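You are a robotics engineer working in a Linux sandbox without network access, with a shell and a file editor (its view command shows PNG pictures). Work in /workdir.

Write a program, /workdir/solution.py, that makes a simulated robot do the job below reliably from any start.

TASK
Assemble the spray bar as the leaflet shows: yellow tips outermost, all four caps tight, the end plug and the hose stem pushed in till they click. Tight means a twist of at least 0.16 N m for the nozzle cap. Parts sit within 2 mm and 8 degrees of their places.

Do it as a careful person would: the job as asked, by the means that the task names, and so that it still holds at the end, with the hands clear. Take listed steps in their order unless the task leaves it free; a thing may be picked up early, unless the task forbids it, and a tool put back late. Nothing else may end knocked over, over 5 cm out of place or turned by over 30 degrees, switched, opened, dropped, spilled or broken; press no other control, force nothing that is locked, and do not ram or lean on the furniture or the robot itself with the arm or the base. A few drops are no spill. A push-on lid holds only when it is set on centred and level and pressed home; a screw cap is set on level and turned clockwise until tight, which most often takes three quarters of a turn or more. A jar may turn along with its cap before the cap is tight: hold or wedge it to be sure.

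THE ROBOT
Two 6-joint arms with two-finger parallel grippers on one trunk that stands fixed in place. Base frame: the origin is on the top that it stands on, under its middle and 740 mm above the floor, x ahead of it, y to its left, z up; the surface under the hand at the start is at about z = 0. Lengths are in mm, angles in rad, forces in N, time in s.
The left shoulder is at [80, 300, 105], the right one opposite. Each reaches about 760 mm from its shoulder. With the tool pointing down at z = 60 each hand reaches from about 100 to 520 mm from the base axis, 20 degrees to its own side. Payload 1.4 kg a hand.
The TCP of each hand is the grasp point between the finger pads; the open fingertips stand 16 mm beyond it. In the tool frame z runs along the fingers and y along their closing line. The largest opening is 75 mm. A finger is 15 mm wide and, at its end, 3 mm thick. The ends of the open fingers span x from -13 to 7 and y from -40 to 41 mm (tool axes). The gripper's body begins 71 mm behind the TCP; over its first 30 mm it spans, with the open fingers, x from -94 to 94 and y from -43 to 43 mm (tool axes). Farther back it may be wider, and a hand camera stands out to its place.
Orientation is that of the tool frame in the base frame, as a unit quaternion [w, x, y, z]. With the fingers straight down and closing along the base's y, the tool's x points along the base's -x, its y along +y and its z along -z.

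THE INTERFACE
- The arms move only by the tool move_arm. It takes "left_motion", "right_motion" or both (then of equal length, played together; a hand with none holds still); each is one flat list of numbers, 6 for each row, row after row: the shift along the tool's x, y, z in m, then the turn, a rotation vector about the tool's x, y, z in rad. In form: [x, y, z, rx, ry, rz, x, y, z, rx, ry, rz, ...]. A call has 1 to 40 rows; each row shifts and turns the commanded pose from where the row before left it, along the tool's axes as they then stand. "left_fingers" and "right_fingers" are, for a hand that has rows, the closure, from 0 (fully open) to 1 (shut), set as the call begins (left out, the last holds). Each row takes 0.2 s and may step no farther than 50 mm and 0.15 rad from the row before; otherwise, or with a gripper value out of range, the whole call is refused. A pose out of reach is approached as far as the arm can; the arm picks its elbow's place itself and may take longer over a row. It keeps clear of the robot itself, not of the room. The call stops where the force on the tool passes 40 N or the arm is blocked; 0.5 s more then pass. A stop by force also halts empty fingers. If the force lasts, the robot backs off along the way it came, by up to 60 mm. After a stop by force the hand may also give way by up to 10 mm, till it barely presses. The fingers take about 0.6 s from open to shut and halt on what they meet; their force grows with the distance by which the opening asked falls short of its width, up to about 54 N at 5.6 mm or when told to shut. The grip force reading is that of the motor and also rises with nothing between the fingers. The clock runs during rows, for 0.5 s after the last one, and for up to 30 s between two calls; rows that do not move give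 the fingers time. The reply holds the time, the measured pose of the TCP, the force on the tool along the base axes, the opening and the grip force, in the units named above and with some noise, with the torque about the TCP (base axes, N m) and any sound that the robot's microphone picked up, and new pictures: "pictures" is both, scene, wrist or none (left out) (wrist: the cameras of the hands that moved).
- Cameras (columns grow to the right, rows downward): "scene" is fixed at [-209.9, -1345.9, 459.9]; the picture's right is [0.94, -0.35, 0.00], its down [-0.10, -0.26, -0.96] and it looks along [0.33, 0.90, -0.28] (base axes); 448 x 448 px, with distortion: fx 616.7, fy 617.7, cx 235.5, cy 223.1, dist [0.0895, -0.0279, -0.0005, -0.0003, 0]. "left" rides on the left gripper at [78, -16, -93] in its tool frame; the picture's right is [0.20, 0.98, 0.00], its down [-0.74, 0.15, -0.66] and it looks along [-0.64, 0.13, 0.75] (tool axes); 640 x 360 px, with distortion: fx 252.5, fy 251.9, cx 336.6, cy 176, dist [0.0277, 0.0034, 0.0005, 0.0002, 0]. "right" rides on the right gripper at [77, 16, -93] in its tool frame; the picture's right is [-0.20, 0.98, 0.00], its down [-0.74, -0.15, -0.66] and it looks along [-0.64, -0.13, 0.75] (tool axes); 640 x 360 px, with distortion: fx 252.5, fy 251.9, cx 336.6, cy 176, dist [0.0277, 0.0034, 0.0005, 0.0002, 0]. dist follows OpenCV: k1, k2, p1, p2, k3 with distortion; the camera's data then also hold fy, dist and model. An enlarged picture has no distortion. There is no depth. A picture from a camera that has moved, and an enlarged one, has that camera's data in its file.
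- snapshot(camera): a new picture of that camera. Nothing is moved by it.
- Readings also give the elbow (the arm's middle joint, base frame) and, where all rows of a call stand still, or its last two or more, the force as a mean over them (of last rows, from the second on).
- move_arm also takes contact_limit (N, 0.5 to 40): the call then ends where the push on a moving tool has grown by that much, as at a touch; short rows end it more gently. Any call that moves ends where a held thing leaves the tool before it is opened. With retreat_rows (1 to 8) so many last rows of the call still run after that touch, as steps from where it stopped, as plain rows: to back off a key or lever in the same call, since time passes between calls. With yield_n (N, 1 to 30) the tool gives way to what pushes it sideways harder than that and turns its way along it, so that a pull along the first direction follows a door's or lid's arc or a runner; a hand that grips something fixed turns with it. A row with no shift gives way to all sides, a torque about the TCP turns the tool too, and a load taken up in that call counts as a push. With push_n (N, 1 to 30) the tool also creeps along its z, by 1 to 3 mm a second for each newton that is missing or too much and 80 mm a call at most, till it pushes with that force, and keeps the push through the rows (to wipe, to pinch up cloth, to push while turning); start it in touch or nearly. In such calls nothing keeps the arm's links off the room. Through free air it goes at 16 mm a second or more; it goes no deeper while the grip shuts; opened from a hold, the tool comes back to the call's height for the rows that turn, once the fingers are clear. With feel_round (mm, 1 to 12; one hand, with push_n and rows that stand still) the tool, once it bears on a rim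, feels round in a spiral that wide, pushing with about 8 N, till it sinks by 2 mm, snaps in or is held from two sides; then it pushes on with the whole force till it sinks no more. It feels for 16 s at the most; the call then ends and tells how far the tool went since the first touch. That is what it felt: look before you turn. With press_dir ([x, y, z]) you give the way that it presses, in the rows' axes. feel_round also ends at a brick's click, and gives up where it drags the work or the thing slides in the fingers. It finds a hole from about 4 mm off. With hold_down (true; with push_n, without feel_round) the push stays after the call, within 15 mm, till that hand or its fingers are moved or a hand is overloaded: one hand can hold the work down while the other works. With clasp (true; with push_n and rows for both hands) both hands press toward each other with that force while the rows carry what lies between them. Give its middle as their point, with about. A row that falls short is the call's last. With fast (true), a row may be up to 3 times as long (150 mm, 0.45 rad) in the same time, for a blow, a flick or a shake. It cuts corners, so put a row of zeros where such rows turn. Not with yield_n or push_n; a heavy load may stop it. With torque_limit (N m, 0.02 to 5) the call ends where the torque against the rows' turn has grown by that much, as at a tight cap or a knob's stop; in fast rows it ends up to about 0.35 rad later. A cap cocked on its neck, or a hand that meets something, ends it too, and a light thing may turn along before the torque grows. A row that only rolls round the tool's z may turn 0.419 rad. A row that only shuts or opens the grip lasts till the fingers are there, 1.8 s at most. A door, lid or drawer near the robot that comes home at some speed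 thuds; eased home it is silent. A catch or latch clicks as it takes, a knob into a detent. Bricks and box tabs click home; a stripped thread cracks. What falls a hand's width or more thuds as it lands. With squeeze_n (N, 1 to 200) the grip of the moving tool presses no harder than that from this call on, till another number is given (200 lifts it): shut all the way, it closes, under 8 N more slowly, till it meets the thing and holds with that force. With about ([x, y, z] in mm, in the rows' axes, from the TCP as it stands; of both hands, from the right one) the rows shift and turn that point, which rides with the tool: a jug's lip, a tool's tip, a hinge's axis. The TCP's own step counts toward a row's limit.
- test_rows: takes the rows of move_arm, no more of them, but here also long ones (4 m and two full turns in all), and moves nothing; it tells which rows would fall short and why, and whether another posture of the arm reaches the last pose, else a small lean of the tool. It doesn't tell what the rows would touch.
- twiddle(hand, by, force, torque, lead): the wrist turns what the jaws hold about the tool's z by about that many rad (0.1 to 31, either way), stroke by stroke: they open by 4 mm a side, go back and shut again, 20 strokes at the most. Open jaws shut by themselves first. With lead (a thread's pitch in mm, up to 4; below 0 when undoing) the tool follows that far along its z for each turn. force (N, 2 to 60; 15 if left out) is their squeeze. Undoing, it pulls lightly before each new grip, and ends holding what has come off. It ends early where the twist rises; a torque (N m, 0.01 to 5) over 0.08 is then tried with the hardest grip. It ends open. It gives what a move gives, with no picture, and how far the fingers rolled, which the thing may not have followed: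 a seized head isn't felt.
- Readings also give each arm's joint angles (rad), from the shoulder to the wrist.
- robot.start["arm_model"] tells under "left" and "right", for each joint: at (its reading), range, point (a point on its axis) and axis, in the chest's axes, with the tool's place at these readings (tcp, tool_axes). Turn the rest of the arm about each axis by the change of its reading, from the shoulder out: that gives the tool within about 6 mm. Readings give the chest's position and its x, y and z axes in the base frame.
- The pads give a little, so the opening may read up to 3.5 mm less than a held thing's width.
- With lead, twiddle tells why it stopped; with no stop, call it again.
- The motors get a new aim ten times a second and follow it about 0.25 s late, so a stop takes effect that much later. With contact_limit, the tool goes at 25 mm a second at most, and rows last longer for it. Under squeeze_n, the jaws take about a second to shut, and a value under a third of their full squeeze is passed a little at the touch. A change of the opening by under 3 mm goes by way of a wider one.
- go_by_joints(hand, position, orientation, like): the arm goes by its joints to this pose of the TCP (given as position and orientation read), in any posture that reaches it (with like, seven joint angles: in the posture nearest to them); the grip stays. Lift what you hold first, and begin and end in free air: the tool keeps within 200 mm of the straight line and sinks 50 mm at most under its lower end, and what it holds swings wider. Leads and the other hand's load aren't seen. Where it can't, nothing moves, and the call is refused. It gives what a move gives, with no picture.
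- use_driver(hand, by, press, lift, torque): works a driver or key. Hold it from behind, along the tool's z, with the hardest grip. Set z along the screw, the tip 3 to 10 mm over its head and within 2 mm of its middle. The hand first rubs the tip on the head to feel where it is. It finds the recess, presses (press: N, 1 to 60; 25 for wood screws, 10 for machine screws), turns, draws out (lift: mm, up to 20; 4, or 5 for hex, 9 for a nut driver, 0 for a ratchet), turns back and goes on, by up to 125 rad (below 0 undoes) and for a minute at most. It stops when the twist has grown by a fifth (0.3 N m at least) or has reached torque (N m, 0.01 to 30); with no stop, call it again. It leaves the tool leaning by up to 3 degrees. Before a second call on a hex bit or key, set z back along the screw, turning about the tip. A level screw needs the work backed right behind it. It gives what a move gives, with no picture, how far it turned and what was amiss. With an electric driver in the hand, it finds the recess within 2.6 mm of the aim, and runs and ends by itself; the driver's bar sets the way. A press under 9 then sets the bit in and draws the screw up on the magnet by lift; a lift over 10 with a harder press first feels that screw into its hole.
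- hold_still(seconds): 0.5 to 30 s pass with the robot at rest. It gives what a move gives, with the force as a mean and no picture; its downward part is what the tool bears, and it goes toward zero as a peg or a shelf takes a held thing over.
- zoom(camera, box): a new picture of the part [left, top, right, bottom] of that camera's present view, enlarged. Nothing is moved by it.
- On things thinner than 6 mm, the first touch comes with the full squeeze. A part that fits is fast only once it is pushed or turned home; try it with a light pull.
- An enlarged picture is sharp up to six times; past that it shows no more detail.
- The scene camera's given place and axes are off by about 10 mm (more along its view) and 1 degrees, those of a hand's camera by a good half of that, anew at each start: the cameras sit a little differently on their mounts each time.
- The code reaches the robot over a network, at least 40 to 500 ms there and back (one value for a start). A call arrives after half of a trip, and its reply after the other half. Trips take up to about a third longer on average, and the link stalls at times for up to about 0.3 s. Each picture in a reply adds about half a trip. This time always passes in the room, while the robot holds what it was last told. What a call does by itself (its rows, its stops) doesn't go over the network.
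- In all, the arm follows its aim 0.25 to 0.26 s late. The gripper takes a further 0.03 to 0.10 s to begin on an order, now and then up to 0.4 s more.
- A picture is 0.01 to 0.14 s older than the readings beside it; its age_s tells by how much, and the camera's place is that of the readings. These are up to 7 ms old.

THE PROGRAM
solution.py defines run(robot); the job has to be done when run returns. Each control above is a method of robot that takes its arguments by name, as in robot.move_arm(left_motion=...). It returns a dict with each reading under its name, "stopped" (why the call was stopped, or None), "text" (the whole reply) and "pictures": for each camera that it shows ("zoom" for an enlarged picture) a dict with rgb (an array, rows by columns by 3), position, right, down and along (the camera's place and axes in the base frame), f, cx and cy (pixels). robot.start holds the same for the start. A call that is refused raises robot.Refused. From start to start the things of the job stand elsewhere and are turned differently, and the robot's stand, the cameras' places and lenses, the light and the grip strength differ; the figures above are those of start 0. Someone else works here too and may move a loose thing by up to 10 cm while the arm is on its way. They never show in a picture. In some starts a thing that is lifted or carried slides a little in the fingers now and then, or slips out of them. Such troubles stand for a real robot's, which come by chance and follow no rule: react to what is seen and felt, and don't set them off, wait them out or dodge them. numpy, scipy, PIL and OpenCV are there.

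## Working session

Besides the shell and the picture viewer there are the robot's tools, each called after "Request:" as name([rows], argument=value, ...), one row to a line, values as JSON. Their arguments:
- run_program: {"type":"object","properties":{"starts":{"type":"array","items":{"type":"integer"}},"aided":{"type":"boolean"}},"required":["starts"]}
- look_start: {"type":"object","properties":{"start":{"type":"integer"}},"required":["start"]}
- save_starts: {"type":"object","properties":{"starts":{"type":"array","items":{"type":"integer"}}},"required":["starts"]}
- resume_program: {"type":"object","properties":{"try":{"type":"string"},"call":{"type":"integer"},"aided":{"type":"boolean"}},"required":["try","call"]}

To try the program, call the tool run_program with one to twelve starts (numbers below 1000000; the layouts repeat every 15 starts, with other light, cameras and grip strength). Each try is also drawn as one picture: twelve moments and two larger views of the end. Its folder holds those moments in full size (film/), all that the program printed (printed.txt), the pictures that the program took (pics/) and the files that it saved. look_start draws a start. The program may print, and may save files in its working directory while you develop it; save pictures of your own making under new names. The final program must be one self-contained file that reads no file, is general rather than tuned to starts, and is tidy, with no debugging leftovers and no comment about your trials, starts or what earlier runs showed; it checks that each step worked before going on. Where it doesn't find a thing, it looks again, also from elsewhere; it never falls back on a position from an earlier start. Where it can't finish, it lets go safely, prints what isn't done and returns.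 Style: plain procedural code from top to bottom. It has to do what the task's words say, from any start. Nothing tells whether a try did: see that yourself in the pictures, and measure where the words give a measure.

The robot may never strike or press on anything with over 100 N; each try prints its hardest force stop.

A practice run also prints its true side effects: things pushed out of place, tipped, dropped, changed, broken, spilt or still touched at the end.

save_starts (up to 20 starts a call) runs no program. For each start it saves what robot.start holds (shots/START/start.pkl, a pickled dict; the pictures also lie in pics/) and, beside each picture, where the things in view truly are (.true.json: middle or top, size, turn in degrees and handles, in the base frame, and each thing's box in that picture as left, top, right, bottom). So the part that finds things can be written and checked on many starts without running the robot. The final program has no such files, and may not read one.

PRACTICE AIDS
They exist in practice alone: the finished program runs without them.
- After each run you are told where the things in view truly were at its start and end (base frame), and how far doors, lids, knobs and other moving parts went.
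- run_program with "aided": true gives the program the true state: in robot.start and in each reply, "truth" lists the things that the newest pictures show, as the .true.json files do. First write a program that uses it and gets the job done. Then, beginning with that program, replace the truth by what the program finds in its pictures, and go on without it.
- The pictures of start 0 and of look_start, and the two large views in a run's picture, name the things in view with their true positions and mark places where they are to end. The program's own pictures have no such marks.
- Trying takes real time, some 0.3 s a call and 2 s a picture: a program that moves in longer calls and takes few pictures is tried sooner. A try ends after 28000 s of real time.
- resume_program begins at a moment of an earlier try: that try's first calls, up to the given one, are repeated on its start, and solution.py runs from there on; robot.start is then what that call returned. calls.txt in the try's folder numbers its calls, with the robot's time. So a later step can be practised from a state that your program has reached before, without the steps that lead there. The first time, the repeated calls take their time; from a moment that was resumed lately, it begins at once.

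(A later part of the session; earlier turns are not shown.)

View /tmp/ends_a.png

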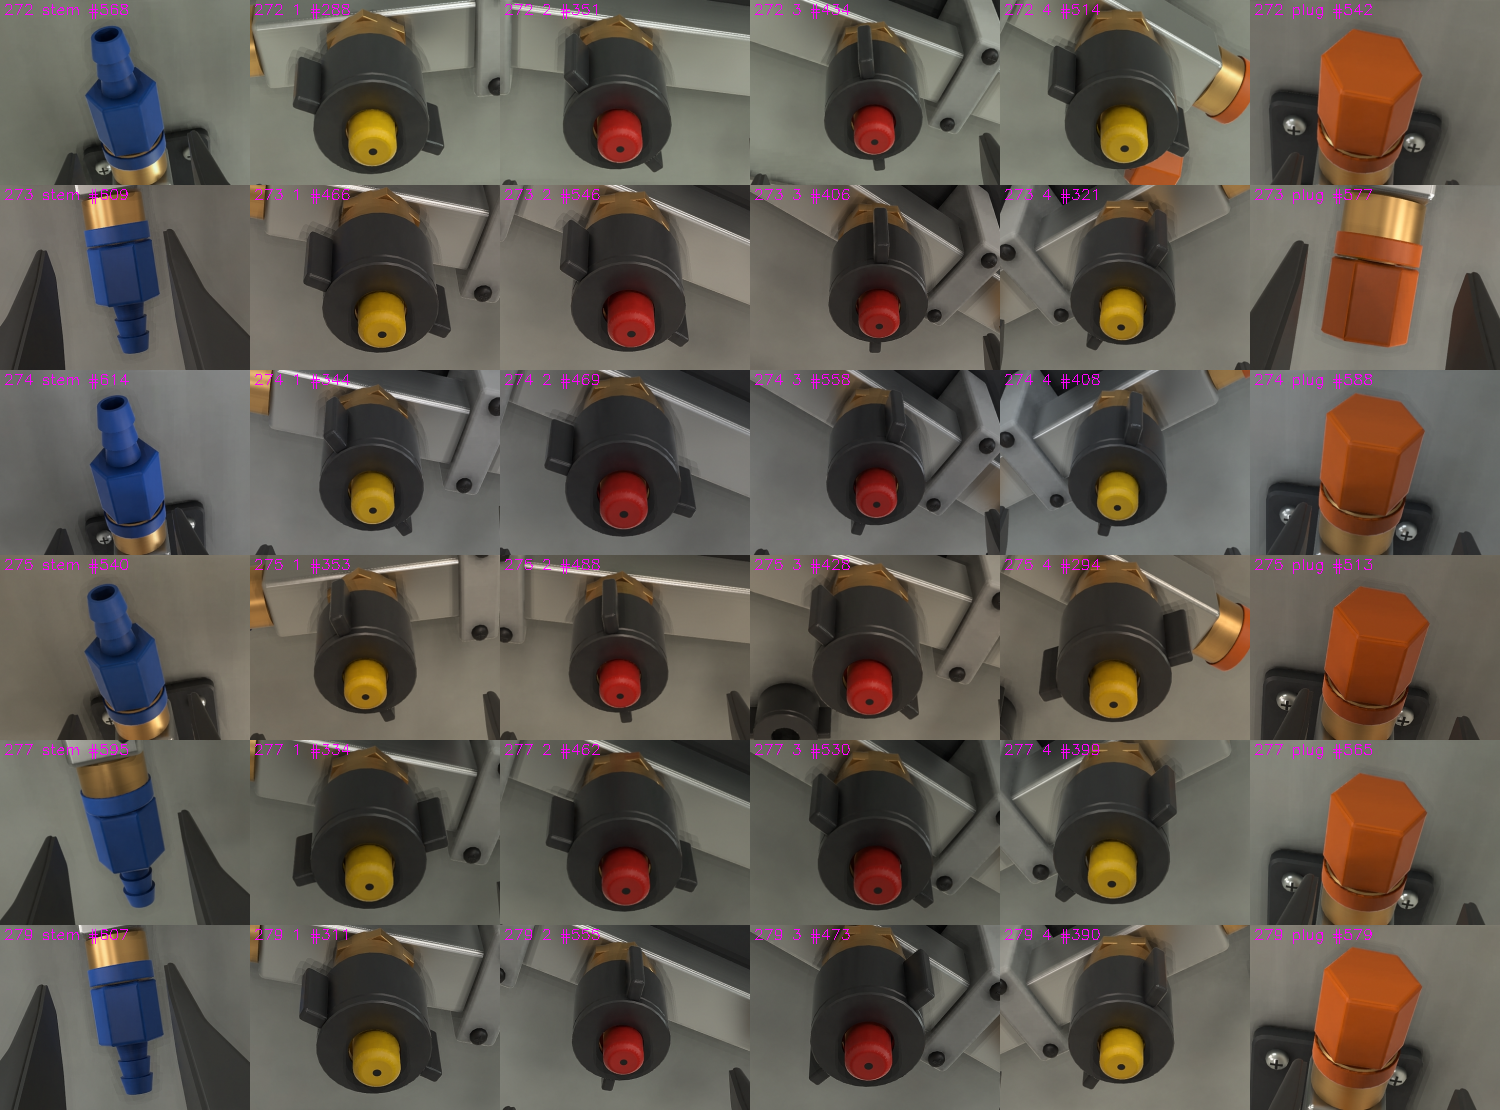

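View /tmp/ends_b.png

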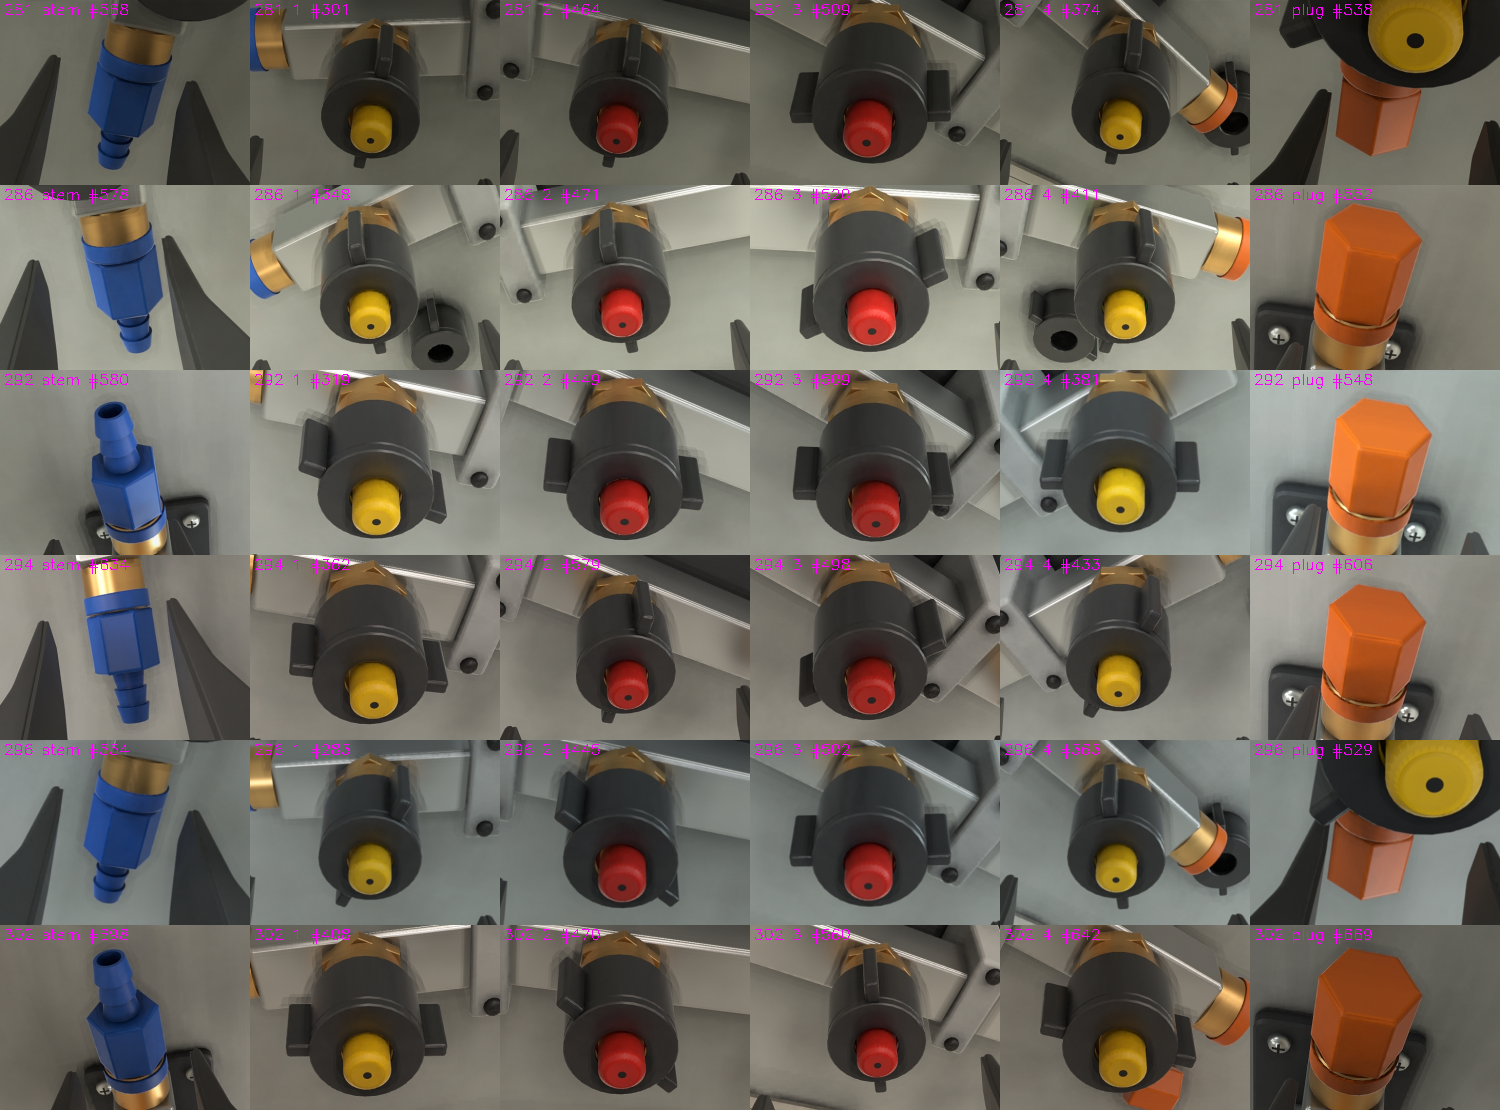

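View /tmp/again.png

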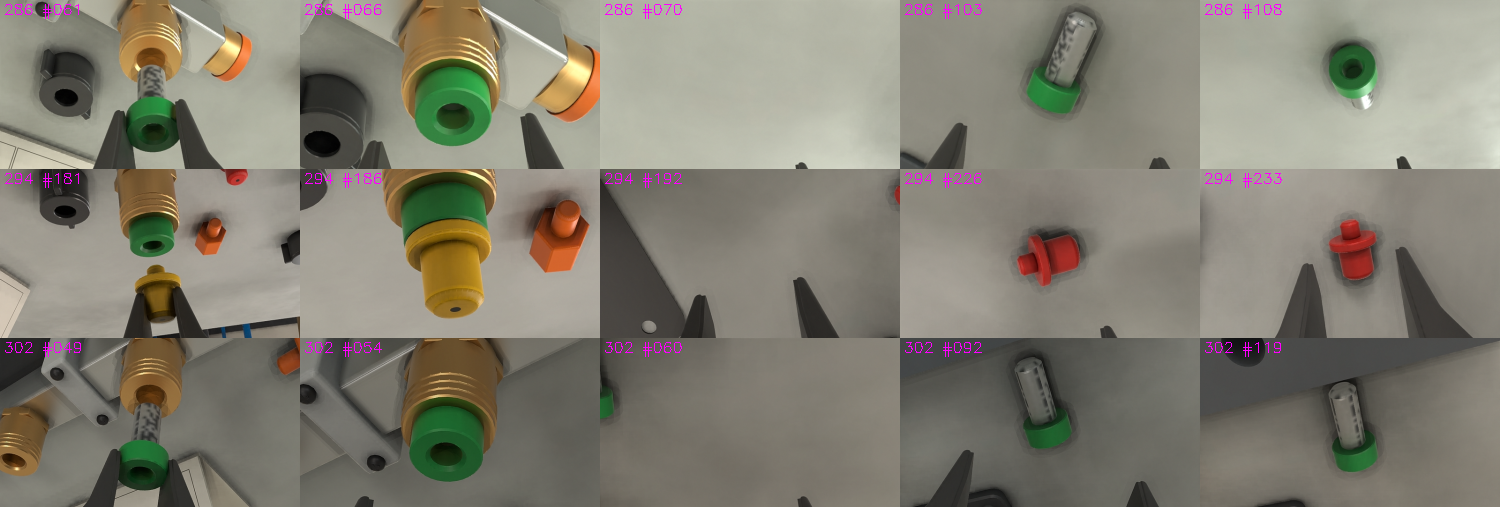

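View /tmp/m.png

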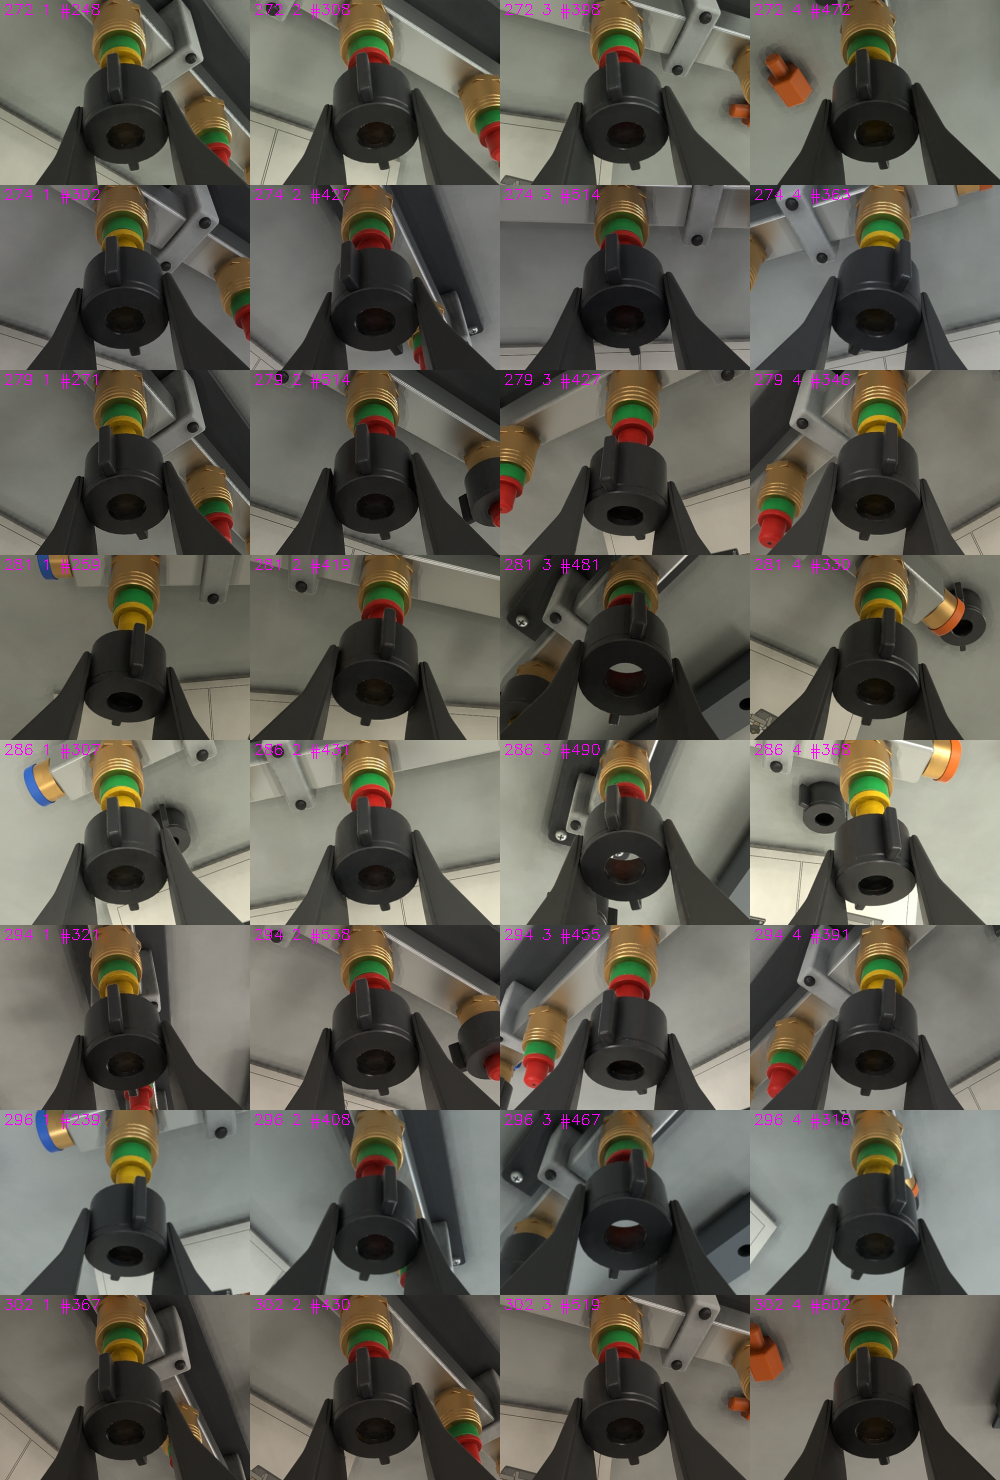

